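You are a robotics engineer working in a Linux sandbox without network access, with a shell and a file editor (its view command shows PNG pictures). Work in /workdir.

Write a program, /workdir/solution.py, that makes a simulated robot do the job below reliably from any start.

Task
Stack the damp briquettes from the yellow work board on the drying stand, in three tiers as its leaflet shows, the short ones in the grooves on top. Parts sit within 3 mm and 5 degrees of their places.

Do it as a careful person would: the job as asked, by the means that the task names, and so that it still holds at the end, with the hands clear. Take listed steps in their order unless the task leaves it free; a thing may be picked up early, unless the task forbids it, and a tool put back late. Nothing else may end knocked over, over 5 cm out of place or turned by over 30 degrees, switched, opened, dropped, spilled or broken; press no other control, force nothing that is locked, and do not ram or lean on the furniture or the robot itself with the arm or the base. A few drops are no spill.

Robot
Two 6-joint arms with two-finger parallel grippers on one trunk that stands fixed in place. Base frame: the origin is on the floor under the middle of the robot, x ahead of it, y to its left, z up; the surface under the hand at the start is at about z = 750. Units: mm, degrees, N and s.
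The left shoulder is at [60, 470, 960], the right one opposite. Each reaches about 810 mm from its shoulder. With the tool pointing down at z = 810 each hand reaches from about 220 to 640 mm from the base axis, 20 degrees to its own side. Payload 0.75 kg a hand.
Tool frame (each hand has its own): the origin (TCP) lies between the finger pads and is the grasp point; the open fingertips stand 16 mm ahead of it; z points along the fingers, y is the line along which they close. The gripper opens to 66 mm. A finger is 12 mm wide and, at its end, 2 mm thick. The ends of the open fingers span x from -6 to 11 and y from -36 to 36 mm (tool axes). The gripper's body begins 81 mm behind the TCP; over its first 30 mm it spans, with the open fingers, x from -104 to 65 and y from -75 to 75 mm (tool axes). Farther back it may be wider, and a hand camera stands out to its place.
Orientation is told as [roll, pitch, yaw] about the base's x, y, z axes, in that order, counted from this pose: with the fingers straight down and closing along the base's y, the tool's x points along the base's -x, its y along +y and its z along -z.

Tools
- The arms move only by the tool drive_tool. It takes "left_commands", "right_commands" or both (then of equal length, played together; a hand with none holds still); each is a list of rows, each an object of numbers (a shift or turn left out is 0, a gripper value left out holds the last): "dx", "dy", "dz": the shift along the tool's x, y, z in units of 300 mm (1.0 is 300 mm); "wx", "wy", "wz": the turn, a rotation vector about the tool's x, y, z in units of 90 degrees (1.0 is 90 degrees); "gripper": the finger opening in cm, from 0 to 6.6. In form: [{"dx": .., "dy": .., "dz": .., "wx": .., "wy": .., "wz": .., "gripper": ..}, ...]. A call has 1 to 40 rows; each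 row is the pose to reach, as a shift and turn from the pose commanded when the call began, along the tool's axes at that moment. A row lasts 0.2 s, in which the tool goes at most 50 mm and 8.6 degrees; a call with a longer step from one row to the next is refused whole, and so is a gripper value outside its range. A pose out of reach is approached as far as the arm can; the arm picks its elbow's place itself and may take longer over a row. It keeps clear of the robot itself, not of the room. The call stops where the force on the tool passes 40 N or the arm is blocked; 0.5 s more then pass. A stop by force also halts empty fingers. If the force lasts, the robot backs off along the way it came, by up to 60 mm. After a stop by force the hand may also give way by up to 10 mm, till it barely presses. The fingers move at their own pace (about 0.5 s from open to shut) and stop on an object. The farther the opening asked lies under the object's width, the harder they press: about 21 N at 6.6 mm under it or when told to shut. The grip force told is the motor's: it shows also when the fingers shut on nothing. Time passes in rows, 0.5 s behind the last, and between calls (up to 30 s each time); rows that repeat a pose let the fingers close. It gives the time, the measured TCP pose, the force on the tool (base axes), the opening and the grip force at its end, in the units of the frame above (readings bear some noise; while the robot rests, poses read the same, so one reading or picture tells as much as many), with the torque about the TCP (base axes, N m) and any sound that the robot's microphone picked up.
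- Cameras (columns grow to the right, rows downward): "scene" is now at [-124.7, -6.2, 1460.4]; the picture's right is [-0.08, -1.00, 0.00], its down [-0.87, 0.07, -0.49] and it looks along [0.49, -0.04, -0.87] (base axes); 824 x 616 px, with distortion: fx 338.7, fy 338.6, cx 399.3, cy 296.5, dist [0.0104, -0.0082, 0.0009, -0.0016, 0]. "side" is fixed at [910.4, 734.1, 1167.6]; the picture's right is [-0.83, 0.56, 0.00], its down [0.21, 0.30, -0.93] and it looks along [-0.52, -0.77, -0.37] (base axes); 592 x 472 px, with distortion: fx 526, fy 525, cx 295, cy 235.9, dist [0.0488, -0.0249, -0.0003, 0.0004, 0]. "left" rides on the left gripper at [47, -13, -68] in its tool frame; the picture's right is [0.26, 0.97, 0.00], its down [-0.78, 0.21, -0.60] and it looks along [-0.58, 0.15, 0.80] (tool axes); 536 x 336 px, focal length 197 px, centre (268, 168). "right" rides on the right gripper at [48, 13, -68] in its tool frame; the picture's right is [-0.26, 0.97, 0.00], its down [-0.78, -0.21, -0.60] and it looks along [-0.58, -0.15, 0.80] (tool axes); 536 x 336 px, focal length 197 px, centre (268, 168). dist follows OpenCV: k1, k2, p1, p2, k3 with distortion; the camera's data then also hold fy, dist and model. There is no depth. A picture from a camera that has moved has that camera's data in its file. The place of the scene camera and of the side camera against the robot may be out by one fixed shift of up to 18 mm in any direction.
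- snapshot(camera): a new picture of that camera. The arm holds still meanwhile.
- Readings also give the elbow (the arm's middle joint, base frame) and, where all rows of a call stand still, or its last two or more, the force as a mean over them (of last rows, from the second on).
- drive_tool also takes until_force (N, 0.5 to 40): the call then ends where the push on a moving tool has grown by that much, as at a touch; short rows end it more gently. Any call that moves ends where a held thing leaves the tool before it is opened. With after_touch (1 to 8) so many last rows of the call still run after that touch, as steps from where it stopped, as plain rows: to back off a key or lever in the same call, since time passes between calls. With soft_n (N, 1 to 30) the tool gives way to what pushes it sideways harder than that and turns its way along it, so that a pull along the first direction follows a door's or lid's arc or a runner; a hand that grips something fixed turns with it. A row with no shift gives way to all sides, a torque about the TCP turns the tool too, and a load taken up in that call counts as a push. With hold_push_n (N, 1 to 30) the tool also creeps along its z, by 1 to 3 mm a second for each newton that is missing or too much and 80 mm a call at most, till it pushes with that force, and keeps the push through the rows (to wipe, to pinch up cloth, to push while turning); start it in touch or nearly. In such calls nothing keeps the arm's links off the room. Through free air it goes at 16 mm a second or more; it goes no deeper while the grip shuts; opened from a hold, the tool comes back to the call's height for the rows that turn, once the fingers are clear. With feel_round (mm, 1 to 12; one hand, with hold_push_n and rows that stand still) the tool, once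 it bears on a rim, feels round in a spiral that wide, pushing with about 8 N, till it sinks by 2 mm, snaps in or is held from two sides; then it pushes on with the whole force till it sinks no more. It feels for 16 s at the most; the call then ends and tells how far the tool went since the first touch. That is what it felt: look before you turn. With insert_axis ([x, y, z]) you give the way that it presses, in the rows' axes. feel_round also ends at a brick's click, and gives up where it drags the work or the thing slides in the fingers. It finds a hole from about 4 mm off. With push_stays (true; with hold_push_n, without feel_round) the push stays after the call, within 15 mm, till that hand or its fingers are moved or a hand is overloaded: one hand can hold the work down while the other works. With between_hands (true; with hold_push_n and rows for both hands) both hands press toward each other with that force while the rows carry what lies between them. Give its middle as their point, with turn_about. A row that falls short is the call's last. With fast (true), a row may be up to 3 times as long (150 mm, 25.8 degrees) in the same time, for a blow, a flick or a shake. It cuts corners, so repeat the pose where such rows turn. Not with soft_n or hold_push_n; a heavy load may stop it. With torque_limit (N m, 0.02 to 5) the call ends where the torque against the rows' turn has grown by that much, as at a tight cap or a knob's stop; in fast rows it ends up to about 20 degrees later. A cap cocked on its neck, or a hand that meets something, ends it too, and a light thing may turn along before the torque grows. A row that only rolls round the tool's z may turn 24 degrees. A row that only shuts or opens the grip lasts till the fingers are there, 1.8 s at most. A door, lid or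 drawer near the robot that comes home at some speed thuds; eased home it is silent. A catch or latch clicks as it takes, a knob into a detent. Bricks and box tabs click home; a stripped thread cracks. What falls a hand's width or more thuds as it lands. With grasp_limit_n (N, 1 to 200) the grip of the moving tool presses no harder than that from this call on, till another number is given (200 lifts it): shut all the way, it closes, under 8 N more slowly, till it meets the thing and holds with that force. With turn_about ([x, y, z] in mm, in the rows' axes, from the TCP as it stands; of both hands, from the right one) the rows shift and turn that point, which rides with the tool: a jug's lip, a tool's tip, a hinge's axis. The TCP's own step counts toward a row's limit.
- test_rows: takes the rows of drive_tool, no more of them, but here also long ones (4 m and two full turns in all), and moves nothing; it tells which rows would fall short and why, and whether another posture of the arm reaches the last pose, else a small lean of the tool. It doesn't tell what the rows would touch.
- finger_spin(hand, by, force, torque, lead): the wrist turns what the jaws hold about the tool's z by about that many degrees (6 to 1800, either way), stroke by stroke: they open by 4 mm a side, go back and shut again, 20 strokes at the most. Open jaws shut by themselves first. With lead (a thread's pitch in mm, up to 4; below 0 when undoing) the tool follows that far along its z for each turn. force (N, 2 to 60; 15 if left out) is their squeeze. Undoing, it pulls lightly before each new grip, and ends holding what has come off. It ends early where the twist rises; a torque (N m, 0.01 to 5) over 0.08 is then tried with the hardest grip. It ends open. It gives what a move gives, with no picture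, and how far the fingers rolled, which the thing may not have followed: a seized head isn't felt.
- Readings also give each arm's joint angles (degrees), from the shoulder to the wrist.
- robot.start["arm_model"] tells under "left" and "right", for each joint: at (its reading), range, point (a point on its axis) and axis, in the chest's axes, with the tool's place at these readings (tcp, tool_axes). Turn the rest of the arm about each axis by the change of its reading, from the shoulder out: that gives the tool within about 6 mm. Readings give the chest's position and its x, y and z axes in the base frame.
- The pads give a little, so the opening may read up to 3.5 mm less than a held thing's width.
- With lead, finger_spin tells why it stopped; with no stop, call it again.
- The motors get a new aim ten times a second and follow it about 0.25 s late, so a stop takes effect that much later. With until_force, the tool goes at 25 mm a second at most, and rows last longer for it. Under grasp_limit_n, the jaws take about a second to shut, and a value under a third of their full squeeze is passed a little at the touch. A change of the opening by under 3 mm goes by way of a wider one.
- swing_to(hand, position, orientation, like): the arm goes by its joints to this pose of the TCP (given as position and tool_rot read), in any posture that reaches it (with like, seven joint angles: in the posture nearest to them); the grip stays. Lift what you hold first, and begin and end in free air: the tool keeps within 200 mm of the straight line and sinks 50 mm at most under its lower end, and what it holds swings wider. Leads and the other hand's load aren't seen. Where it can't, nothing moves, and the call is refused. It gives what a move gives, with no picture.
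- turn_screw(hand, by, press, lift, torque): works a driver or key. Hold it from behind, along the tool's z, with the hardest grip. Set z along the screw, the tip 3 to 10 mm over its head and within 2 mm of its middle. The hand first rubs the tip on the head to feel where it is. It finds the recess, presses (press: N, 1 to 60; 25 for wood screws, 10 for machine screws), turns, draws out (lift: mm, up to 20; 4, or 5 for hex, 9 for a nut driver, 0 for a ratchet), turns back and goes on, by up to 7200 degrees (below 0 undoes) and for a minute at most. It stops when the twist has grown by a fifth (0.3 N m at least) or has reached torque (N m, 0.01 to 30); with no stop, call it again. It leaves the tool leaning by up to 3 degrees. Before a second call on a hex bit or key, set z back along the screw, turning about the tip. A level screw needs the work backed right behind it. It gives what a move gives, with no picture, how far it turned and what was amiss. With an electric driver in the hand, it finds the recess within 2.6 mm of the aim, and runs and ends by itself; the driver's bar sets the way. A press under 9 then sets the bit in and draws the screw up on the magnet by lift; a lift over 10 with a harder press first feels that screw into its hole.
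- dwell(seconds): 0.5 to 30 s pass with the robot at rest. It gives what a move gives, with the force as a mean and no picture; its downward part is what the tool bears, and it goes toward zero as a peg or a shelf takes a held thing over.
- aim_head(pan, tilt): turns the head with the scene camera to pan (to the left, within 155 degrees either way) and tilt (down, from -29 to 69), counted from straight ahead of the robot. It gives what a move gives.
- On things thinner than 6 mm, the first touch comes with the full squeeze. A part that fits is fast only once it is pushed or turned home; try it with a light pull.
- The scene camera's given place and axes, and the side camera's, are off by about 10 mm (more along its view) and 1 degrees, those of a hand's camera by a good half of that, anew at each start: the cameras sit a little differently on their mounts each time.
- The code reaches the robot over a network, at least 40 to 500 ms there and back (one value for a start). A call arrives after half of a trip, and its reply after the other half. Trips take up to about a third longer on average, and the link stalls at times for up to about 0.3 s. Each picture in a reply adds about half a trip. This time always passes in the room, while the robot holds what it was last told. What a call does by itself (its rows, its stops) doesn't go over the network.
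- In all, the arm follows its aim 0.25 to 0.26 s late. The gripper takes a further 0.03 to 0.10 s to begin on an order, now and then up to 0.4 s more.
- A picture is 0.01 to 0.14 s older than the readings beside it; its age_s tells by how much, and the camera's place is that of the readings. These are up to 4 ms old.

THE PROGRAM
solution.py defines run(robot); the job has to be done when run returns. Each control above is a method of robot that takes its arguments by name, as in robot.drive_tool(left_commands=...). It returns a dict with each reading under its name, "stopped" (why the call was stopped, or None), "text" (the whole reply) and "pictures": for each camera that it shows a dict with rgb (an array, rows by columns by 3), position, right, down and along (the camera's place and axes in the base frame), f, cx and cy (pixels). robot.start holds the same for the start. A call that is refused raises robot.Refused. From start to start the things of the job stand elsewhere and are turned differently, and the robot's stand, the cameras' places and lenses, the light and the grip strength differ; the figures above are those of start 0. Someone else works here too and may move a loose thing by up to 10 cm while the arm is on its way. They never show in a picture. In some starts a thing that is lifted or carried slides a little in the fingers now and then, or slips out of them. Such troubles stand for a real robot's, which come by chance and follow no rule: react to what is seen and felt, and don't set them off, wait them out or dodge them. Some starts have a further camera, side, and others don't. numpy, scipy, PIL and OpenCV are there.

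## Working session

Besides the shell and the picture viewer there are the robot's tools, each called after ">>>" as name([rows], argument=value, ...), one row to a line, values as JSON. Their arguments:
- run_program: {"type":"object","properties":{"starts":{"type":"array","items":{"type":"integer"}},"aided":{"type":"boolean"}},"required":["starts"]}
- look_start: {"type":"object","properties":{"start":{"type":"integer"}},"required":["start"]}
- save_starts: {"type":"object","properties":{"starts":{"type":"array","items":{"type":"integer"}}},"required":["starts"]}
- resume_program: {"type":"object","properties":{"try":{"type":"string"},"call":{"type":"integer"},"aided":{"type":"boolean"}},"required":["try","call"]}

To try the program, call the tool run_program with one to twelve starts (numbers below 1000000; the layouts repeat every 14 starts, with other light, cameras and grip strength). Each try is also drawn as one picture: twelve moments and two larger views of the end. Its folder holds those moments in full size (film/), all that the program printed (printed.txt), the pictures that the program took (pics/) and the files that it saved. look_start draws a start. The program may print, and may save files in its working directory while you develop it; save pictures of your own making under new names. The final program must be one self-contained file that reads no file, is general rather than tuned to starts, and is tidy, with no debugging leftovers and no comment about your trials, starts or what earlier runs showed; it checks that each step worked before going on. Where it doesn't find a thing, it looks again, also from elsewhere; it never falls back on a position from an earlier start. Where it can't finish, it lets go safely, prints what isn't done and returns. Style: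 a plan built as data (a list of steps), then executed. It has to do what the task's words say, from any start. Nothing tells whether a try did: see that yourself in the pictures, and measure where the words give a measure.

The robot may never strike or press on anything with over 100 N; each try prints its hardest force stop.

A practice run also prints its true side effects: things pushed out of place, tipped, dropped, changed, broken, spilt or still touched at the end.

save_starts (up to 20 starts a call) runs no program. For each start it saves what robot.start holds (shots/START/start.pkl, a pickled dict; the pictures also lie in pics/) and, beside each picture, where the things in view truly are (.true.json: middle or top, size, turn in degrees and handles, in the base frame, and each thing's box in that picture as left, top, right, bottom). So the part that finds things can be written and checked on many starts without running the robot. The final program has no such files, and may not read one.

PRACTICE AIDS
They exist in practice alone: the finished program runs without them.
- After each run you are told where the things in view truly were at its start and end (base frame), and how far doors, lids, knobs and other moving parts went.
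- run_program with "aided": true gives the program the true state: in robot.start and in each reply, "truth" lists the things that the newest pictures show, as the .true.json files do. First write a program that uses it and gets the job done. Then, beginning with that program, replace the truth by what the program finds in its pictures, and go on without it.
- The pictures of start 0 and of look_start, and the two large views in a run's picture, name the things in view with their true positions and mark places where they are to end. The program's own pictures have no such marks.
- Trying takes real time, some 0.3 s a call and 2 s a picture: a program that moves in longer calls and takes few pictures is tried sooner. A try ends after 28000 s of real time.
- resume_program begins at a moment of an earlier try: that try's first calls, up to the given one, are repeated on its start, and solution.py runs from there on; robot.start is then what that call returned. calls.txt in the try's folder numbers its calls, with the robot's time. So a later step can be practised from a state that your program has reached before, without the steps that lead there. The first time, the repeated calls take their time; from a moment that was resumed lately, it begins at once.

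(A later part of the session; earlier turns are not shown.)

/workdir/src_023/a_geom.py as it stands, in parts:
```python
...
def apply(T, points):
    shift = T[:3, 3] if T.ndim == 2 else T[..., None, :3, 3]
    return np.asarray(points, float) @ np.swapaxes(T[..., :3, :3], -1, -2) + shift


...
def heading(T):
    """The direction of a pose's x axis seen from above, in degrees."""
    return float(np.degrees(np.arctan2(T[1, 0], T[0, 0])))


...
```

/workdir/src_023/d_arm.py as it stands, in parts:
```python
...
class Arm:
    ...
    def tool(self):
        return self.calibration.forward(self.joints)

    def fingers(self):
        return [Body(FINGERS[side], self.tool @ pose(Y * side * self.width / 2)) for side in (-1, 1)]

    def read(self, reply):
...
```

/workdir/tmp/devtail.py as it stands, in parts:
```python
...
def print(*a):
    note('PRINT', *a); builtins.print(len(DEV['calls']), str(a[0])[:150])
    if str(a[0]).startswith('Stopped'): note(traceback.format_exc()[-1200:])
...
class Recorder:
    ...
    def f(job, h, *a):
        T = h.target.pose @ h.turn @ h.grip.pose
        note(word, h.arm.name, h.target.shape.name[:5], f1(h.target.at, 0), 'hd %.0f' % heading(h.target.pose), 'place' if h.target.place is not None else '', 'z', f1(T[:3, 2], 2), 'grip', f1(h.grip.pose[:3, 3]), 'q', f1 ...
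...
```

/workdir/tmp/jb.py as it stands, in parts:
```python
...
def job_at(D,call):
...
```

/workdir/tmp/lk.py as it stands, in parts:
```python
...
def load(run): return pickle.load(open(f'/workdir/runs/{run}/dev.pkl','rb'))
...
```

```bash
cd /workdir; cat src/d_arm.py; cat src/e_world.py
```

```text
# ---------------------------------------------------------------- an arm's kinematics, and the errors of its readings

STRAIGHTEST = 16.0     # the elbow stays bent by at least this much
JOINT_AXES = np.array([Z, Y, Y, Z, Y, Z])


class Linkage:
    """Waist, shoulder, elbow and a three-joint wrist. With all joints at zero the arm would point straight up."""

    def __init__(self, start, hand):
        model = start["arm_model"][hand]
        real = [i for i, axis in enumerate(model["axis"]) if any(axis)]
        chest = pose(start["chest position"], np.array(start["chest axes"], float).T)
        _, self.shoulder, elbow, _, wrist, _ = apply(chest, np.array(model["point"])[real])
        tool = chest @ pose(model["tcp"], np.array(model["tool_axes"]).T)
        self.upper, self.fore, self.hand = size(elbow - self.shoulder), size(wrist - elbow), size(tool[:3, 3] - wrist)
        zeros = (self.solve(tool) - np.array(model["at"])[real]) * JOINT_AXES[:, 1]
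        self.low, self.high = np.array(model["range"])[real].T + zeros

    def links(self, joints):
        """The pose of the far end of each link. The last one is the tool's."""
        T, links = pose(self.shoulder), []
        for k, length in enumerate((0, self.upper, self.fore, 0, 0, self.hand)):
            T = T @ turned(JOINT_AXES[k], joints[..., k]) @ pose(length * Z)
            links.append(T)
        return links

    def forward(self, joints):
        return self.links(joints)[-1]

    def solve(self, T, straightest=0.0):
        """The joints for a pose of the tool. Where that is too far, the wrist stops short of it."""
        x, y, z = np.moveaxis(T[..., :3, 3] - self.hand * T[..., :3, 2] - self.shoulder, -1, 0)
        cosine = (x * x + y * y + z * z - self.upper ** 2 - self.fore ** 2) / (2 * self.upper * self.fore)
        waist, elbow = np.arctan2(y, x), np.arccos(np.clip(cosine, -1, np.cos(np.radians(straightest))))
        shoulder = (np.arctan2(np.hypot(x, y), z)
                    - np.arctan2(self.fore * np.sin(elbow), self.upper + self.fore * np.cos(elbow)))
        M = turn(Y, -np.degrees(shoulder + elbow)) @ turn(Z, -np.degrees(waist)) @ T[..., :3, :3]
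        wrist = (np.arctan2(M[..., 1, 2], M[..., 0, 2]), np.arccos(np.clip(M[..., 2, 2], -1, 1)),
                 np.arctan2(M[..., 2, 1], -M[..., 2, 0]))
        return np.degrees(np.stack([waist, shoulder, elbow, *wrist], -1))

    def spare(self, joints):
        """How far the joint nearest to an end of its range is from that end."""
        return np.minimum(joints - self.low, self.high - joints).min(-1)

    @staticmethod
    def loads(joints):
        """How hard gravity turns each joint, as a share of the most that it could."""
        _, shoulder, elbow, roll, pitch, _ = np.moveaxis(np.radians(joints), -1, 0)
        out, up = np.sin(shoulder + elbow), np.cos(shoulder + elbow)
        return np.stack([0 * out, (np.sin(shoulder) + out) / 2, out, -out * np.sin(roll) * np.sin(pitch),
                         out * np.cos(roll) * np.cos(pitch) + up * np.sin(pitch), 0 * out], -1)

    def divide(self, corners, mm, degrees):
        """Postures from the first to the last of these, in steps of the tool no longer than that."""
        path = [corners[0]]
        for a, b in zip(corners[:-1], corners[1:]):
            tools = self.forward(np.linspace(a, b, 9))
            steps = np.linalg.norm(step_between(tools[:-1], tools[1:]).reshape(-1, 2, 3), axis=-1)
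            path += list(np.linspace(a, b, 2 + int(8 * (steps / (mm, degrees)).max()))[1:])


class Calibration:
    """Where the tool truly is in the world for given joint readings, learnt from pictures by a Kalman filter."""

    SPREAD = np.array([0.7, 0.7, 0.5, 1.6, 1.8, 2.6,       # the joints' zeros
                       0.0, 0.3, 0.9, 1.1, 1.0, 0.0,       # how far they give under load
                       15., 15., 6.0, 0.5, 0.5, 1.0,       # the robot against the world frame, about MIDDLE
                       0.8, 0.8, 0.8, 0.3, 0.3, 0.3,       # the tool against the wrist
                       0.9, 0.9, 0.9, 0.2, 0.2, 0.2])      # the rest, which holds only nearby
    MIDDLE = pose((400, 0, BOARD_TOP))

    def __init__(self, linkage):
        self.linkage, self.errors, self.doubt = linkage, np.zeros(30), np.diag(self.SPREAD ** 2)

    def split(self, errors):
        zeros, give, base, hand, rest = np.split(errors, 5, -1)
        return zeros, give, self.MIDDLE @ step_pose(base) @ inverse(self.MIDDLE), step_pose(hand + rest)

    def links(self, joints, errors=None):
        zeros, give, base, hand = self.split(self.errors if errors is None else errors)
        links = [base @ T for T in self.linkage.links(joints + zeros + give * self.linkage.loads(joints))]
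        return links[:-1] + [links[-1] @ hand]

    def forward(self, joints, errors=None):
        return self.links(joints, errors)[-1]

    def solve(self, T):
        zeros, give, base, hand = self.split(self.errors)
        bent = self.linkage.solve(inverse(base) @ T @ inverse(hand), STRAIGHTEST + zeros[2] + give[2]) - zeros
        return bent - give * self.linkage.loads(bent - give * self.linkage.loads(bent))

    def rates(self, joints):
        """How the tool steps along its own axes for a unit of each error."""
        nudged = self.forward(joints, self.errors + np.eye(30) * 1e-3)
        return step_of(inverse(self.forward(joints)) @ nudged).T / 1e-3

    def tool_doubt(self, joints):
        rates = self.rates(joints)
        return rates @ self.doubt @ rates.T

    def correct(self, joints, step, doubt_left):
        """Take in that the tool was seen that step away from where it was believed to be."""
        before = self.tool_doubt(joints)
        gain = self.doubt @ self.rates(joints).T @ inverse(before)
        self.errors = self.errors + gain @ step
        self.doubt = self.doubt - gain @ (before - doubt_left) @ gain.T

    def age(self, mm):
        """The tool has gone so far, and what held nearby fades."""
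        keep = np.r_[np.ones(24), np.full(6, np.exp(-mm / 300))]
        fresh = 1 - keep ** 2 + np.r_[np.zeros(24), np.full(6, 0.05)]
        self.errors, self.doubt = self.errors * keep, self.doubt * np.outer(keep, keep) + np.diag(fresh * self.SPREAD ** 2)


# ---------------------------------------------------------------- driving an arm

ROW_KEYS, ROW_UNITS = ("dx", "dy", "dz", "wx", "wy", "wz"), np.array([300, 300, 300, 90, 90, 90])
OPEN = 66.0
# A joint's reading less its aim, after turning forward and after turning back: unloaded, and the rise at full load.
LAGS = np.array([[-0.15, -0.25, -0.3, -0.15, -0.2, -0.15], [0.15, -0.1, 0.25, 0.15, 0.2, 0.15]])
SAGS = np.array([[0, 0.8, 0.4, 0.5, 0.25, 0], [0, 2.7, 0.6, 0.5, 0.25, 0]])
LAG_SPREAD = np.array([0.3, 0.8, 0.7, 0.6, 0.6, 0.5])


class Arm:
    """One arm, with its camera and what it holds. Friction is met by aiming each joint past its goal."""

    def __init__(self, robot, name):
        self.robot, self.name = robot, name
        self.linkage = Linkage(robot.start, name)
        self.calibration = Calibration(self.linkage)
        self.lags = LAGS.copy()
        self.held = self.in_hand = self.grip_used = self.grain = self.joints = None
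        self.mishaps = []     # poses of the tool that led to trouble
        self.read(robot.start)
        self.aim = self.linkage.forward(self.joints)
        self.mount = inverse(self.aim) @ View(robot.start["pictures"][name]).pose

    @property
    def tool(self):
        return self.calibration.forward(self.joints)

    def fingers(self):
        return [Body(FINGERS[side], self.tool @ pose(Y * side * self.width / 2)) for side in (-1, 1)]

    def read(self, reply):
        axes = Rotation.from_euler("xyz", reply[self.name + "_tool_rot"], degrees=True).as_matrix() @ DOWN
        reading = pose(reply[self.name + "_position"], axes)
        if self.joints is not None:
            step = step_between(self.linkage.forward(self.joints), reading)
            self.calibration.age(size(step[:3]) + 3 * size(step[3:]))
        self.joints, self.width = self.linkage.solve(reading), reply[self.name + "_gripper_width"]
        if self.held is not None:
            self.held.pose = self.tool @ self.in_hand
            if self.width < 5:
                self.held = None

    def send(self, aims, opening=None, **options):
        """Run through these poses, given as the robot would read them. Tells why it was stopped, if it was."""
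        rows = [dict(zip(ROW_KEYS, map(float, step / ROW_UNITS))) for step in step_of(inverse(self.aim) @ aims)]
        if opening is not None:
            rows[0]["gripper"] = min(opening, OPEN) / 10
        reply = self.robot.drive_tool(**{self.name + "_commands": rows}, **options)
        self.aim = aims[-1]
        self.read(reply)
        return reply["stopped"]

    def aim_for(self, joints, sense=0):
        """What to aim at so that the joints come to rest there, turning forward (1), back (-1) or left at ease (0)."""
        forward, back = self.lags + SAGS * self.linkage.loads(joints)
        return joints - (forward + back) / 2 - sense * (forward - back) / 2

    def take_aim(self):
        """Make the pose that the robot commands known again. Only for free air."""
        aim = self.linkage.forward(self.aim_for(self.joints))
        angles = Rotation.from_matrix(aim[:3, :3] @ DOWN).as_euler("xyz", degrees=True)
        with contextlib.suppress(self.robot.Refused):
            self.read(self.robot.swing_to(hand=self.name, position=aim[:3, 3].tolist(), orientation=angles.tolist()))
            self.aim = aim

    def follow(self, aims, opening=None, **options):
        """Run through these aims for the joints. After a stop, rise clear and give up."""
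        aims, held = self.linkage.divide([self.linkage.solve(self.aim), *aims], 48, 8.3)[1:], self.held
        for part in np.array_split(aims, 1 + len(aims) // 21):
            stopped = self.send(self.linkage.forward(part), opening, **options)
            stopped = stopped or (self.held is not held and "its fingers are empty")
            if stopped:
                self.aim = self.linkage.forward(self.joints)
                self.send(shifted(self.aim, np.outer([25, 50], Z)))
                self.take_aim()
                raise Trouble(f"the {self.name} arm was stopped: {stopped}")

    def drive(self, path, opening=None, free=True):
        """Lead the joints through these postures. In free air, learn how far they lag behind their aims."""
        path = np.clip(path, self.linkage.low + 1, self.linkage.high - 1)
        steps = np.diff([self.joints, *path], axis=0)
        if np.abs(steps).max() > 45:
            raise Trouble(f"the {self.name} wrist would flip over")
        sense, aims = np.zeros(6), []
        for joints, step in zip(path, steps):
            sense = np.where(np.abs(step) > 0.01, np.sign(step), sense)
            aims.append(self.aim_for(joints, sense))
        self.follow(aims + aims[-1:], opening)
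        if np.abs(self.joints - path[-1]).max() > 5:
            self.take_aim()
            raise Trouble(f"the {self.name} arm did not get where it was sent")
        if free:
            surprise = (self.joints - path[-1]) * np.abs(sense)
            self.lags += surprise * np.where([sense > 0, sense < 0], 0.35, 0.1)
            self.lags = self.lags.clip(LAGS - LAG_SPREAD, LAGS + LAG_SPREAD)

    def travel(self, corners, opening=None):
        """Go through these postures, easing off at the end."""
        path = self.linkage.divide([self.joints, *corners], 42, 7.5)
        self.drive([*path[1:-1], *(path[-1] + (path[-2] - path[-1]) * share for share in (0.35, 0.08, 0))], opening)

    def glide(self, T, pace=10.0, free=True):
        """Go to a pose in a straight line, pace mm a row."""
        here = self.tool
        step = step_of(inverse(here) @ T)
        rows = 1 + int(max(size(step[:3]), 3 * size(step[3:])) / pace)
        shares = np.r_[np.arange(1, rows), rows - 0.25, rows] / rows
        self.drive(self.calibration.solve(here @ step_pose(np.outer(shares, step))), free=free)

    def settle(self, T, tolerance, tries=3):
        """Trim the pose till it is within the tolerance of T, sparing the joints with most friction."""
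        for _ in range(tries):
            miss = step_between(self.tool, T) / tolerance
            if np.abs(miss).max() <= 1:
                return
            ease = np.array([1.0, 0.4, 0.4, 1.0, 1.0, 1.0])
            nudged = self.calibration.forward(self.joints + np.diag(ease) * 1e-3)
            rates = (step_between(self.tool, nudged) / 1e-3 / tolerance).T
            change = ease * np.linalg.solve(rates.T @ rates + 0.5 * np.eye(6), rates.T @ miss)
            self.drive([self.joints + np.where(np.abs(change) > 0.025, change, 0)])

    def grip(self, opening, force=200):
        """Move the fingers, with the joints left at ease."""
        self.follow([self.aim_for(self.joints)] * (3 if opening else 6), opening, grasp_limit_n=force)

    def snapshot(self):
        view = View(self.robot.snapshot(camera=self.name)["pictures"][self.name])
        view.pose = self.tool @ self.mount
        return view


# ---------------------------------------------------------------- what lies where

COUNTS = {LONG: 12, SHORT: 3, RAIL: 4}
ON_FEET = np.eye(4)
ON_SIDE = pose((0, -35, 13), turn(X, -90))       # a rail that lies on its side, in the frame of its footprint
FLAT = np.array([5, 5, 0.01, 0.01, 0.01, 3])     # slack of a thing that can only slide about
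SEARCHED_MARGIN = 190                            # parts are looked for up to this far off the board


def upright(body):
    """Whether a part rests the way it is to be stacked."""
    return body.pose[2, 2] > 0.9 if body.shape is RAIL else abs(body.pose[2, 0]) < 0.5


class World:
    """The fixtures and the parts, as far as they have been seen."""

    def __init__(self, view):
        yellow, orange = view.likeness(YELLOW), view.likeness(ORANGE)
        board = find_one(view, np.maximum(yellow, 0) - np.maximum(orange, 0), BOARD, BOARD_TOP,
                         range(-90, 90, 10), near=np.array([450, 0]), within=400)
        if board is None or board.fill < 0.15:
            raise Trouble("the work board is not in view")
        self.board, self.platform = Body(BOARD, board.pose), Body(PLATFORM, pose())
        self.table, self.stand = Body(TABLE, self.find_table(view)), Body(STAND, self.find_stand(view))
        self.clutter, self.parts = [], []
        self.last_seen = {shape: [] for shape in COUNTS}     # where parts were before they went missing
        self.mirages = []                                    # where a closer look showed nothing
        for _ in range(2):
            self.level(view, (24, 10, 5), 2.5)
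            self.clutter = self.find_clutter(view)
        self.survey(view)
        self.level(view, (5, 4), 1)

    @property
    def bodies(self):
        return [self.stand, self.board, self.table, self.platform] + self.clutter + self.parts

    def loose(self, shape=None):
        return [p for p in self.parts if p.place is None and shape in (None, p.shape)]

    def missing(self, shape):
        return COUNTS[shape] - sum(p.shape is shape for p in self.parts)

    def forget(self, part):
        self.parts.remove(part)
        self.last_seen[part.shape].append(part.at)

    def find_table(self, view):
        """The middle of the table's near edge, or of where the table begins to show."""
        edges = self.board.pose @ pose([(-BOARD_HALF[0] - x, 0, TABLE_TOP - BOARD_TOP) for x in range(0, 200, 4)])
        lines = view.project(apply(edges, np.outer(range(-300, 301, 20), Y)))
        bare = (view.sample(view.likeness(ORANGE), lines) > 0).mean(1) > 0.15
        return edges[np.flatnonzero(bare).max(initial=0)]

    def find_stand(self, view):
        image = np.maximum(view.likeness(BLUE), 0) - np.maximum(view.likeness(YELLOW), 0)
        stand = find_one(view, image, STAND, BOARD_TOP, range(-180, 0, 10), near=self.board.at, within=250)
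        if stand is None or stand.fill < 0.1:
            raise Trouble("the drying stand is not in view")
        return stand.pose

    def level(self, view, spans, scale):
        """Set the camera's height and tilt by the board and what stands on it."""
        self.board.slack = self.stand.slack = FLAT * scale
        self.give_slack(self.parts)
        fit(view, self.bodies, [self.stand, self.board] + self.parts, np.diag([0, 0, 6, 0.6, 0.6, 0]) ** 2 * scale ** 2,
            pose(self.board.at), spans=spans)
        self.board.slack = self.stand.slack = None
        self.table.pose = self.find_table(view)

    def find_clutter(self, view):
        """The leaflet, and a bin at each end of the board where there is no bare table."""
        clutter, orange = [], view.likeness(ORANGE)
        for side in (-1, 1):
            strip = apply(self.board.pose, [(x, side * (BOARD_HALF[1] + y), -9) for x in range(-150, 151, 30)
                                            for y in (40, 70, 100)])
            if (view.sample(orange, view.project(strip)[None]) > 0).mean() < 0.1:
                clutter.append(Body(BIN, self.board.pose @ pose((0, side * (BOARD_HALF[1] + 160), TABLE_TOP - BOARD_TOP))))
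        white = view.likeness(WHITE)
        white[:] = np.maximum(white, 0) - np.maximum(orange, 0) * 2
        leaflet = find_one(view, white, LEAFLET, TABLE_TOP, range(-60, 61, 10), near=self.board.at, within=900)
        return clutter + ([Body(LEAFLET, leaflet.pose)] if leaflet is not None and leaflet.fill > 0.4 else [])

    def over_board(self, points, margin=0.0):
        return (np.abs(apply(inverse(self.board.pose), points)[..., :2]) < BOARD_HALF + margin).all(-1)

    def resting(self, shape, spot, angle, stance=ON_FEET):
        """The pose of a part that rests on the board, on the table or across the board's edge."""
        along = np.array([-PEG_AT, PEG_AT]) if shape is RAIL else np.linspace(-1, 1, 9) * shape.corners[:, 0].max()
        level = pose((*spot[:2], 0), turn(Z, angle))
        ground = np.where(self.over_board(apply(level, np.outer(along, X))), BOARD_TOP, TABLE_TOP)
        slopes = np.linspace(-0.25, 0.25, 51)
        heights = (ground - np.outer(slopes, along)).max(1) + np.abs(slopes)
        k = heights.argmin()
        lean = pose((0, 0, heights[k] + (0 if shape is RAIL else RADIUS)), turn(Y, -np.degrees(slopes[k])))
        return level @ lean @ stance

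    def give_slack(self, parts):
        """Loose parts may slide; at the board's edge they may also lean."""
        for part in parts:
            corners = apply(part.pose, part.shape.hull.corners)
            at_edge = self.over_board(corners, 6).any() and not self.over_board(corners).all()
            rise, lean = (2.5, 4) if at_edge or self.on_stand(part) else (0.4, 0.4)
            part.pivot = pose()
            if self.camouflaged(part):
                part.slack = np.array([1, 1, 0.3, 0.01, 0.3, 1])
            elif part.place is not None:
                part.slack = np.array([0.7, 0.7, 0.7, 0.5, 0.3, 0.3] if part.shape is RAIL else [2, 2, 0.5, 0.01, 0.5, 2])
            elif part.shape is not RAIL:
                part.slack = np.array([4, 4, rise, 0.01, lean, 4])
            elif upright(part):
                part.slack = np.array([4, 4, rise, lean, lean / 4, 2])
            else:
                part.slack = np.array([4, rise, 4, lean + 2, 2, lean / 4])
        return parts

    def unexplained(self, view, material, others):
        """Where the picture shows this material, other than on things that are known."""
        image = view.likeness(material)
        for body in others:
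            if body.shape not in (BOARD, TABLE):
                blank(view, image, body)
        return image

    def spots(self, view, image, height, pitch):
        """Points of a grid over the work area round which the image marks something."""
        far = BOARD_HALF + SEARCHED_MARGIN
        grid = np.mgrid[-far[0]:far[0]:pitch, -far[1]:far[1]:pitch].reshape(2, -1).T
        grid = apply(self.board.pose, np.c_[grid, np.full(len(grid), height)])
        pixels = view.project(grid[:, None] + np.mgrid[-4:5, -4:5, 0:1].reshape(3, -1).T * pitch / 8)
        solid = cv2.erode((image > 0).astype(np.float32), None)
        return grid[(view.sample(solid, pixels) * view.shows(pixels)).sum(1) > 2]

    def settled(self, view, find, stance):
        """A found part, moved along the line of sight to where it can rest."""
        middle = find.shape.corners.mean(0)
        pixel = view.project(apply(find.pose, middle))[None]
        above = apply(stance, middle)[2] + (0 if find.shape is RAIL else RADIUS)
        spot = view.onto(pixel, BOARD_TOP + above)[0]
        if not self.over_board(spot):
            spot = view.onto(pixel, TABLE_TOP + above)[0]
        spot -= turn(Z, heading(find.pose)) @ apply(stance, middle)
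        return Body(find.shape, self.resting(find.shape, spot, heading(find.pose), stance))

    def on_stand(self, part):
        """Whether a part lies on the stand or on the stack, in its place or not."""
        return (np.abs(apply(inverse(self.stand.pose), part.at)[:2]) < STAND.corners[:, :2].max(0)).all()

    def camouflaged(self, part):
        """Whether a part is a short one on the stack. Dark on dark, it has few true edges and many false ones."""
        return part.shape is SHORT and self.on_stand(part)

    def borne_out(self, part):
        """Whether the last close look showed a part where it is believed to be."""
        return part.support > (0.37 if self.camouflaged(part) else 0.53)

    def in_work_area(self, points):
        beyond = np.maximum(np.abs(apply(inverse(self.board.pose), points)[..., :2]) - BOARD_HALF, 0)
        return (np.linalg.norm(beyond, axis=-1) < SEARCHED_MARGIN) & (apply(inverse(self.table.pose), points)[..., 0] > 0)

    def has_room(self, part):
        """Whether a part would not stick deep in something that is known."""
        others = [b for b in self.bodies if b is not part and b.shape not in (BOARD, TABLE, LEAFLET)]
        return (gaps(apply(part.pose, part.shape.probes), others) < -4).mean() < 0.08

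    def admit(self, view, finds, stances, covers, least_support):
        """Fit new finds to the picture's edges, each in the stance that suits it best, and keep those that match."""
        new = [self.settled(view, find, stances[0]) for find in finds]
        if new:
            fit(view, self.bodies + covers + new, self.give_slack(new), spans=(10, 5, 4))
        for part, find in zip(new, finds):
            if len(stances) > 1:
                twins = [self.settled(view, find, stance) for stance in stances]
                choose(view, self.bodies + covers, part, self.give_slack(twins))
                part.twins = [twin.pose for twin in twins]
            doubted = any(size(part.at - spot) < 20 for spot in self.mirages)
            clear = part.support > least_support and part.seen > (40 if doubted else 8)
            if clear and self.in_work_area(part.at) and self.has_room(part):
                self.parts.append(part)

    def discover(self, view, shapes, material, headings, stances, covers):
        """Add the parts of these shapes that the picture shows and that are not yet known."""
        image = self.unexplained(view, material, self.bodies + covers)
        guesses = [(shape, self.resting(shape, spot, angle, stances[0]))
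                   for spot in self.spots(view, image, RADIUS, 70) for shape in shapes for angle in headings]
        self.admit(view, search(view, image, guesses, 40, 0.45), stances, covers, 0.62 if material == WOOD else 0.75)

    def discover_standing_rails(self, view, covers):
        """Add a rail between each two pegs, dark reddish spots on wood, that have wood between them."""
        wood = self.unexplained(view, WOOD, self.bodies + covers)
        width = int(22 * view.f[0] / size(view.pose[:3, 3] - self.stand.at)) | 1
        green, disc = view.rgb[..., 1], cv2.getStructuringElement(cv2.MORPH_ELLIPSE, (width, width))
        dip = cv2.GaussianBlur(cv2.morphologyEx(green, cv2.MORPH_CLOSE, disc) - green, (0, 0), width / 8)
        marked = (dip == cv2.dilate(dip, disc)) & (dip > 0.3 * green) & (tint_of(view.rgb)[..., 0] > 0.07)
        marked &= cv2.blur(np.maximum(view.likeness(WOOD), 0), (width, width)) > 0.15
        pegs = view.onto(np.argwhere(marked)[:, ::-1], BOARD_TOP + TIER + 5)
        templates = []
        for a, b in itertools.combinations(pegs[self.in_work_area(pegs)], 2):
            if abs(size(b - a) - 2 * PEG_AT) < 12:
                angle = np.degrees(np.arctan2(b[1] - a[1], b[0] - a[0]))
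                templates.append(Template(view, RAIL, pose((a + b) / 2 - (TIER + 5) * Z, turn(Z, angle)), 3))
        finds = []
        while templates and len(finds) <= self.missing(RAIL):
            find = max((t.best(wood) for t in templates), key=lambda f: f.score)
            if find.fill < 0.1:
                break
            finds.append(find)
            blank(view, wood, find, grow=0)
            templates = [t for t in templates if np.abs(apply(inverse(find.pose), t.pose[:3, 3])[:2] / (200, 22)).max() > 1]
        self.admit(view, finds, [ON_FEET], covers, 0.55)

    def survey(self, view, covers=(), held=()):
        """Follow the loose parts, forget those that are gone, and add those that are new."""
        loose, covers = [p for p in self.loose() if not self.on_stand(p) and p not in held], list(covers)
        if loose:
            fit(view, self.bodies + covers, self.give_slack(loose), spans=(6, 4))
        for part in loose:
            if part.support < 0.45 and part.seen > 8:
                self.forget(part)
        self.add_new(view, covers)

    def add_new(self, view, covers):
        if self.missing(RAIL) > 0:
            self.discover_standing_rails(view, covers)
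        if self.missing(RAIL) > 0:
            self.discover(view, [RAIL], WOOD, range(-180, 180, 6), [ON_SIDE, ON_FEET], covers)
        self.discover(view, [LONG, SHORT], COAL, range(-90, 90, 12), [ON_FEET], covers)
```

```bash
cd /workdir/tmp; OMP_NUM_THREADS=1 python3 mk.py 2 1.5 023_start318:326 023_start318:334 023_start318:339 023_start318:342 2>&1 | tail -3; cat mk.py | head -40; cat jb.py; cat devtail.py
```

```text
# usage: mk.py cols scale RUN:fit ...   (-n before, rN raw)
from lk import *
cache={}; ims=[]; K=float(sys.argv[2])
for spec in sys.argv[3:]:
    run,a=spec.split(':'); D=cache.get(run) or cache.setdefault(run,load(run))
    raw=a.startswith('r'); a=a.lstrip('r'); v,B,W,L=scene(D,abs(int(a)),a.startswith('-'))
    hand=v.rgb.shape[1]<600; k=K if hand else K*536/380; crop=None if hand else (245,150,625,388)
    im=draw(v,B,[b for b in B if (b in W or B.index(b) in L['riders'] or b.shape.name=='finger') and not raw or b.shape.name=='board'],k,crop)
    im=np.ascontiguousarray(im); cv2.putText(im,'%s %s call %d'%(run[4:],a,L['call']),(5,18),0,0.55,(255,255,255),2); ims.append(im)
tile(ims,int(sys.argv[1]),'m1.png')
# offline Job from a logged state: job=job_at(run, call)
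from lk import *
exec(open('/workdir/src/g_job.py').read())
ALL_PLACES=[p for s in PLAN for p in s.places]
def job_at(D,call):
    class R: start=D['start']; Refused=Exception
    job=Job(R); s=D['end'] if call is None else D['states'][max(k for k in D['states'] if k<=call)]
    def body(n,T,i,extra): return Body(SH[n],np.array(T),None if i is None else ALL_PLACES[i])
    w=job.world=World.__new__(World); job.eye=s['eye']; w.mirages=[]; w.last_seen={s:[] for s in COUNTS}
    w.stand,w.board,w.table,w.platform=[body(*b) for b in s['fixed']]; w.clutter=[body(*b) for b in s['clutter']]; w.parts=[body(*b) for b in s['parts']]
    for a,d in zip(job.arms,s['arms']):
        a.calibration.errors,a.calibration.doubt,a.lags,a.mount,a.aim,a.joints,a.width=(d[k] for k in ('errors','doubt','lags','mount','aim','joints','width'))
    for a in job.arms: a.lags=LAGS.copy()
    return job


# ================================================================ DEV
import pickle, time, traceback, builtins
DEV = dict(calls=[], log=[], looks=[], t0=time.process_time())
def note(*a): DEV['log'].append('%d %.0f ' % (len(DEV['calls']), DEV.get('clock', 0)) + ' '.join(str(x) for x in a))
def print(*a):
    note('PRINT', *a); builtins.print(len(DEV['calls']), str(a[0])[:150])
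    if str(a[0]).startswith('Stopped'): note(traceback.format_exc()[-1200:])
def f1(v, n=1): return ' '.join('%.*f' % (n, x) for x in np.ravel(v))
class Recorder:
    def __init__(s, robot): s.robot, s.start, s.Refused = robot, robot.start, robot.Refused
    def __getattr__(s, name):
        def call(**kw):
            t = time.time(); rep = getattr(s.robot, name)(**kw); DEV.setdefault('wall', []).append(time.time() - t)
            keep = {k: v for k, v in rep.items() if k != 'text' or rep.get('stopped')}
            DEV['calls'].append((name, kw, keep)); DEV['clock'] = rep.get('clock', DEV.get('clock', 0))
            if rep.get('stopped'): note('STOP', rep['stopped'], [f1(rep[h + k], 0) for h in ('left', 'right') for k in ('_position', '_wrist_force')])
            return rep
        return call
def wrap(cls, name, before=None, after=None):
    inner = getattr(cls, name)
    def outer(*a, **k):
        c = before(*a, **k) if before else None
        r = inner(*a, **k)
        if after: after(c, r, *a, **k)
        return r
    setattr(cls, name, outer)
def tag(b): return b.shape.name[:2].upper() if b.place is not None else b.shape.name[:2]
_fit = fit
def fit(view, bodies, wanted, doubt=None, pivot=None, riders=(), spans=(14, 6, 4)):
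    p0, v0, t = [b.pose for b in bodies], view.pose, time.process_time()
    r = _fit(view, bodies, wanted, doubt, pivot, riders, spans)
    DEV['looks'].append(dict(call=len(DEV['calls']), v0=v0, v=view.pose, doubt=doubt, pivot=pivot, spans=spans, riders=[bodies.index(b) for b in riders],
        bodies=[(b.shape.name if b.shape.name != 'finger' else 'finger%d' % (1 if b.shape is FINGERS[1] else -1), a, b.pose, b in wanted, b.slack, b.support, b.seen) for a, b in zip(p0, bodies)]))
    if doubt is not None or len(wanted) > 1: note('  fit#%d' % (len(DEV['looks']) - 1), 'step', f1(r[0]), '|', ' '.join('%s%s%.0f/%d' % ('*' if b in riders else '', tag(b), 100 * b.support, b.seen) for b in wanted if b.seen > 7), '%.1fs' % (time.process_time() - t))
    return r
def _dr(c, r, arm, path, *a, **k):
    note('    drive', arm.name[0], len(path), 'miss', f1(step_between(arm.calibration.forward(path[-1]), arm.tool)), 'dq', f1(path[-1] - c, 2), 'err', f1(arm.joints - path[-1], 2), 'F', f1(DEV['calls'][-1][2][arm.name + '_wrist_force'], 0))
wrap(Arm, 'drive', lambda arm, *a, **k: arm.joints, _dr)
wrap(Arm, 'grip', None, lambda c, r, arm, *a, **k: note('   grip', a, arm.width, DEV['calls'][-1][2][arm.name + '_finger_force']))
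def _hold(word):
    def f(job, h, *a):
        T = h.target.pose @ h.turn @ h.grip.pose
        note(word, h.arm.name, h.target.shape.name[:5], f1(h.target.at, 0), 'hd %.0f' % heading(h.target.pose), 'place' if h.target.place is not None else '', 'z', f1(T[:3, 2], 2), 'grip', f1(h.grip.pose[:3, 3]), 'q', f1(h.arm.calibration.solve(T), 0))
    return f
def _put(c, r, job, h, *a):
    S = job.world.stand.pose
    note('PLACED', ' ; '.join('%s %s' % (tag(p), f1((inverse(S) @ p.pose - p.place)[:3, 3]) + ' %.1fd' % misfit(p, S @ p.place)[2]) for p in job.world.parts if p.place is not None and p.place is h.target.place), 'lags', f1(h.arm.lags, 2))
wrap(Job, 'take', _hold('TAKE')); wrap(Job, 'put', _hold('PUT'), _put)
def _lk(c, r, job, arm, *a, **k):
    if arm.held is not None: note('   inhand', '%.0f/%.0f' % (100 * arm.held.support, arm.held.seen), 'at', f1(apply(inverse(job.world.stand.pose), arm.held.at)), '|', f1(arm.in_hand[:3, 3]), 'axis', f1(arm.in_hand[:3, 0], 3), 'up', f1(arm.in_hand[:3, 2], 2), 'w', arm.width)
wrap(Job, 'look', None, _lk)
wrap(Grain, 'has_moved', None, lambda c, r, *a: note('   grain moved') if r else None)
SHAPES = {s.name: s for s in (LONG, SHORT, RAIL, STAND, BOARD, TABLE, LEAFLET, BIN, PLATFORM)}
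ALL_PLACES = [p for s in PLAN for p in s.places]
def state_of(job):
    w = job.world
    body = lambda b: (b.shape.name, b.pose, next((i for i, p in enumerate(ALL_PLACES) if p is b.place), None), {k: v for k, v in vars(b).items() if k not in ('shape', 'pose', 'place')})
    return dict(eye=job.eye, fixed=[body(b) for b in (w.stand, w.board, w.table, w.platform)], clutter=[body(b) for b in w.clutter], parts=[body(b) for b in w.parts],
                arms=[dict(errors=a.calibration.errors, doubt=a.calibration.doubt, lags=a.lags.copy(), mount=a.mount, aim=a.aim, joints=a.joints, width=a.width, held=a.held is not None) for a in job.arms])
def restore(job, s):
    def body(n, T, i, extra):
        b = Body(SHAPES[n], np.array(T), None if i is None else ALL_PLACES[i]); return b
    w = job.world = World.__new__(World); job.eye = np.array(s['eye'])
    w.stand, w.board, w.table, w.platform = [body(*b) for b in s['fixed']]; w.clutter = [body(*b) for b in s['clutter']]; w.parts = [body(*b) for b in s['parts']]; w.mirages = []; w.last_seen = {s: [] for s in COUNTS}
    for a, d in zip(job.arms, s['arms']):
        a.calibration.errors, a.calibration.doubt, a.lags, a.mount, a.aim, a.joints, a.width = (np.array(d[k]) if k != 'width' else d[k] for k in ('errors', 'doubt', 'lags', 'mount', 'aim', 'joints', 'width'))
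def _sv(job):
    DEV.setdefault('states', {})[len(DEV['calls'])] = state_of(job); note('SCENE')
wrap(Job, 'scene_view', lambda job: _sv(job) if job.world else None)
wrap(Job, 'survey', None, lambda c, r, job: note('SURVEY', [len(job.world.loose(s)) for s in (LONG, SHORT, RAIL)], 'cpu %.0f' % (time.process_time() - DEV['t0'])))
wrap(Job, 'get_ready', lambda job: DEV.__setitem__('job', job))
_run = run
def run(robot):
    rec = Recorder(robot)
    try:
        HOOK(rec) if 'HOOK' in globals() else _run(rec)
    except Exception:
        print(traceback.format_exc()[-900:])
    finally:
        job = DEV.pop('job', None)
        if job and job.world: DEV['end'] = state_of(job)
        DEV['start'] = dict(rec.start)
        open('log.txt', 'w').write('\n'.join(DEV['log']) + '\n')
        for _, _, rep in DEV['calls']:
            for p in (rep.get('pictures') or {}).values():
                if isinstance(p['rgb'], np.ndarray): p['rgb'] = cv2.imencode('.png', p['rgb'])[1].tobytes()
        pickle.dump(DEV, open('dev.pkl', 'wb'))
```

View /workdir/tmp/m1.png

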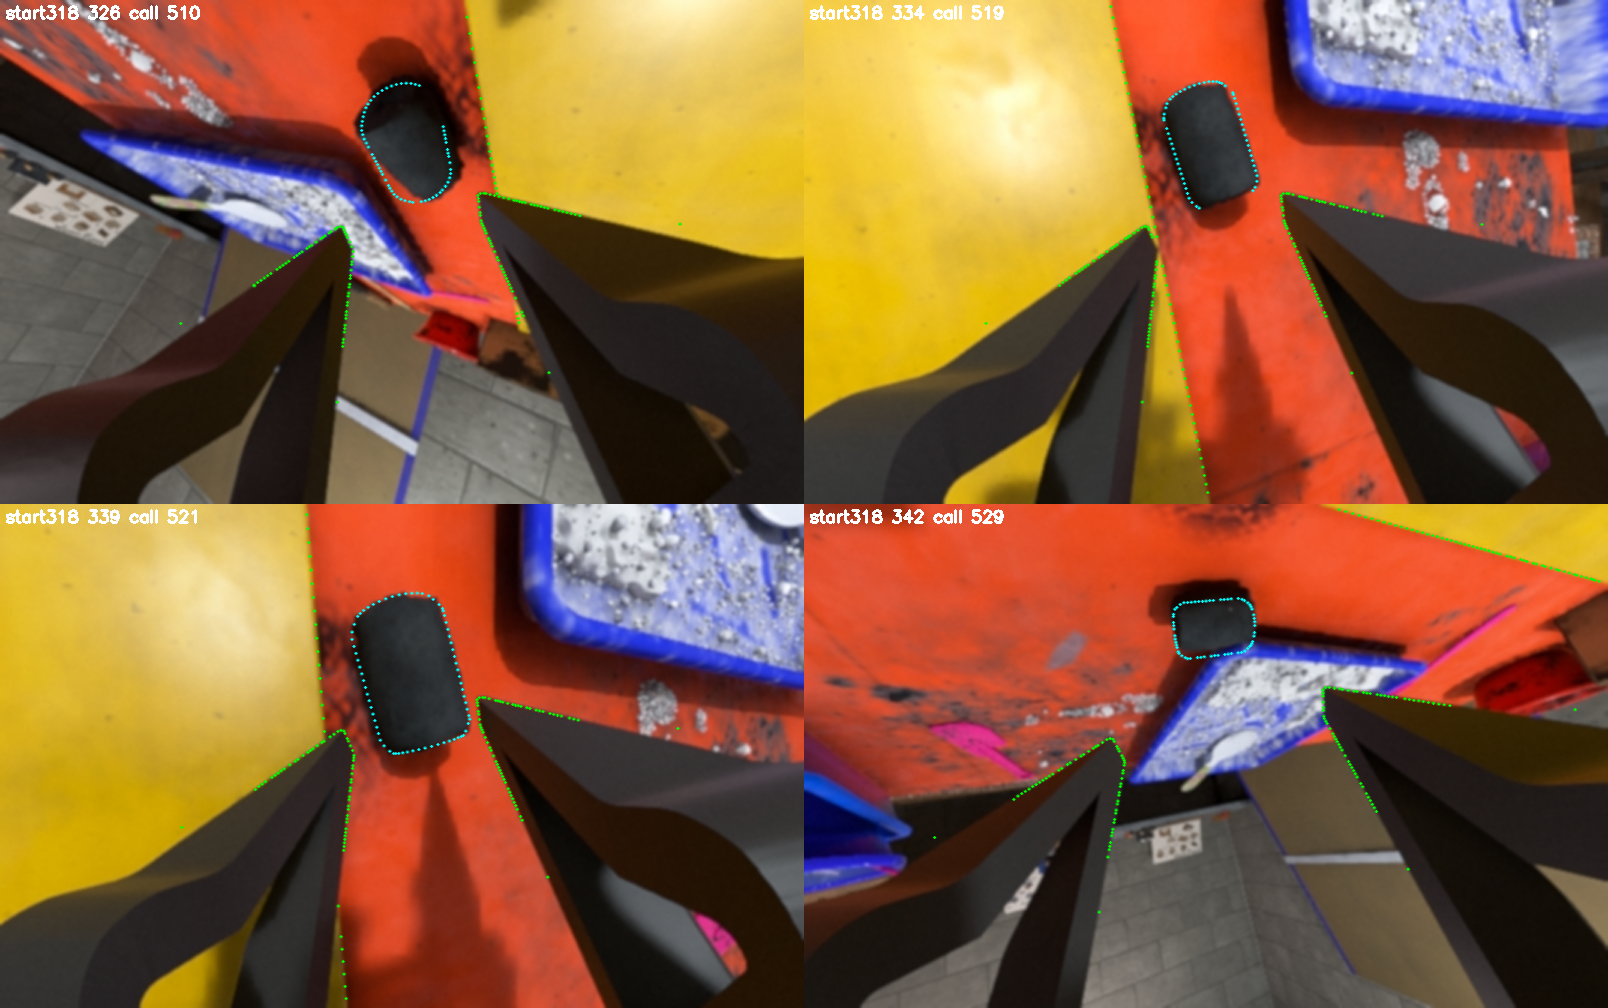

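```bash
cd /workdir/tmp; cat > q30.py <<'EOF'
from jb import *
np.set_printoptions(precision=1,suppress=True,linewidth=200)
D=load('023_start318')
for n in (326,332,334,335,336,337,338,339,342):
    L=D['looks'][n]
    for b in L['bodies']:
        if b[0].startswith('short') and b[2][0,3]>550: print(n,L['call'],b[0],b[1][:3,3],'->',b[2][:3,3],'hd %.1f'%heading(b[2]),'axis',b[2][:3,0].round(2), '%.2f %d'%(b[5],b[6]))
        if b[0].startswith('finger') and n in (339,): print('    ',b[0],apply(b[2],[4,0,16]))
job=job_at(D,513); arm=job.arms[1]
for c in range(515,524):
    name,kw,rep=D['calls'][c-1]
    if name=='drive_tool':
        print(c,name,rep['right_position'],rep['right_tool_rot'],rep['right_joint angles'],rep['right_wrist_force'],rep['right_wrist_torque'],rep['right_gripper_width'])
        arm.read(rep); print('     tool',arm.tool[:3,3], arm.joints,[apply(f.pose,[4,0,16]) for f in arm.fingers()])
print(job.world.board.pose)
EOF
OMP_NUM_THREADS=1 python3 q30.py; OMP_NUM_THREADS=1 python3 mk.py 2 2.5 023_start318:339 023_start318:r339 2>&1 | tail -3
```

```text
326 510 short briquette [640.8 -32.7 767.5] -> [637.5 -29.6 767.6] hd 83.3 axis [ 0.1  1.  -0. ] 0.42 48
334 519 short briquette [635.2 -32.8 767.5] -> [634.2 -33.6 767.5] hd -82.3 axis [ 0.1 -1.   0. ] 0.76 51
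337 519 short briquette [632.1 -18.2 767.5] -> [634.2 -33.1 767.4] hd -79.5 axis [ 0.2 -1.   0. ] 0.80 51
338 519 short briquette [636.2 -48.9 767.5] -> [634.1 -34.1 767.5] hd -80.5 axis [ 0.2 -1.   0. ] 0.83 52
339 521 short briquette [634.1 -34.1 767.5] -> [633.9 -33.4 767.6] hd -78.0 axis [ 0.2 -1.   0. ] 0.81 68
     finger-1 [605.1 -56.3 778.6]
     finger1 [641.1 -50.3 799.4]
342 529 short briquette [683.4 -22.5 767.5] -> [683.6 -20.3 767.5] hd -78.1 axis [ 0.2 -1.   0. ] 0.63 49
515 drive_tool [558.0, -88.6, 893.7] [7.9, -31.8, 25.7] [36.8, 38.9, 0.0, 69.3, 3.2, 39.2, 6.9] [0.6, 0.3, 2.7] [-0.14, 0.08, 0.0] 66.0
     tool [565.2 -85.2 898.8] [36.8 50.2 58.2  3.1 39.1  7. ] [array([ 586.9, -109.2,  881. ]), array([552.4, -53.1, 885.9])]
517 drive_tool [576.7, -81.0, 850.1] [36.4, 1.2, -39.0] [33.5, 45.8, 0.0, 66.9, 20.3, 34.1, 59.3] [-6.9, -3.9, 1.0] [-0.05, -0.06, -0.01] 42.0
     tool [584.5 -80.5 853.9] [33.5 57.1 55.6 20.2 34.1 59.5] [array([578.1, -84. , 828.2]), array([597.7, -57.3, 853.9])]
518 drive_tool [592.3, -81.3, 827.8] [30.1, 28.4, -73.4] [31.5, 49.9, 0.0, 65.4, 31.8, 30.8, 89.9] [-7.6, -3.9, 2.2] [0.08, -0.11, -0.09] 42.0
     tool [600.  -82.6 830.5] [31.5 61.1 54.2 31.7 30.8 90.1] [array([587.2, -71.7, 809.8]), array([623.6, -70.1, 830.6])]
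520 drive_tool [611.0, -63.7, 797.8] [30.5, 28.7, -66.0] [30.5, 60.5, 0.0, 50.4, 34.9, 38.4, 82.5] [-6.5, -4.2, 1.7] [0.0, 0.11, 0.07] 42.0
     tool [619.1 -65.6 799.3] [30.5 71.8 39.1 34.8 38.4 82.7] [array([605. , -56.4, 778.6]), array([641. , -50.4, 799.4])]
522 drive_tool [628.0, -42.9, 798.1] [32.6, 28.8, -62.5] [30.9, 69.3, 0.0, 33.1, 31.9, 45.0, 85.6] [-11.0, -6.8, 1.5] [0.08, -0.1, -0.08] 42.0
     tool [636.1 -44.4 799.9] [30.9 80.5 22.1 31.9 44.8 85.6] [array([622.3, -35.4, 778.9]), array([657.4, -28.2, 800.8])]
523 drive_tool [610.6, -71.4, 833.7] [32.7, 28.9, -62.5] [29.3, 55.7, 0.0, 53.6, 37.2, 40.0, 78.0] [11.5, 5.9, -3.6] [-0.11, 0.07, 0.09] 42.0
     tool [618.7 -73.3 834.9] [29.3 67.  42.2 37.2 40.1 78.1] [array([604.8, -64.4, 813.9]), array([639.9, -57.2, 835.8])]
[[  1.   -0.    0.  425.7]
 [  0.    1.    0.  105.9]
 [ -0.   -0.    1.  759. ]
 [  0.    0.    0.    1. ]]
```

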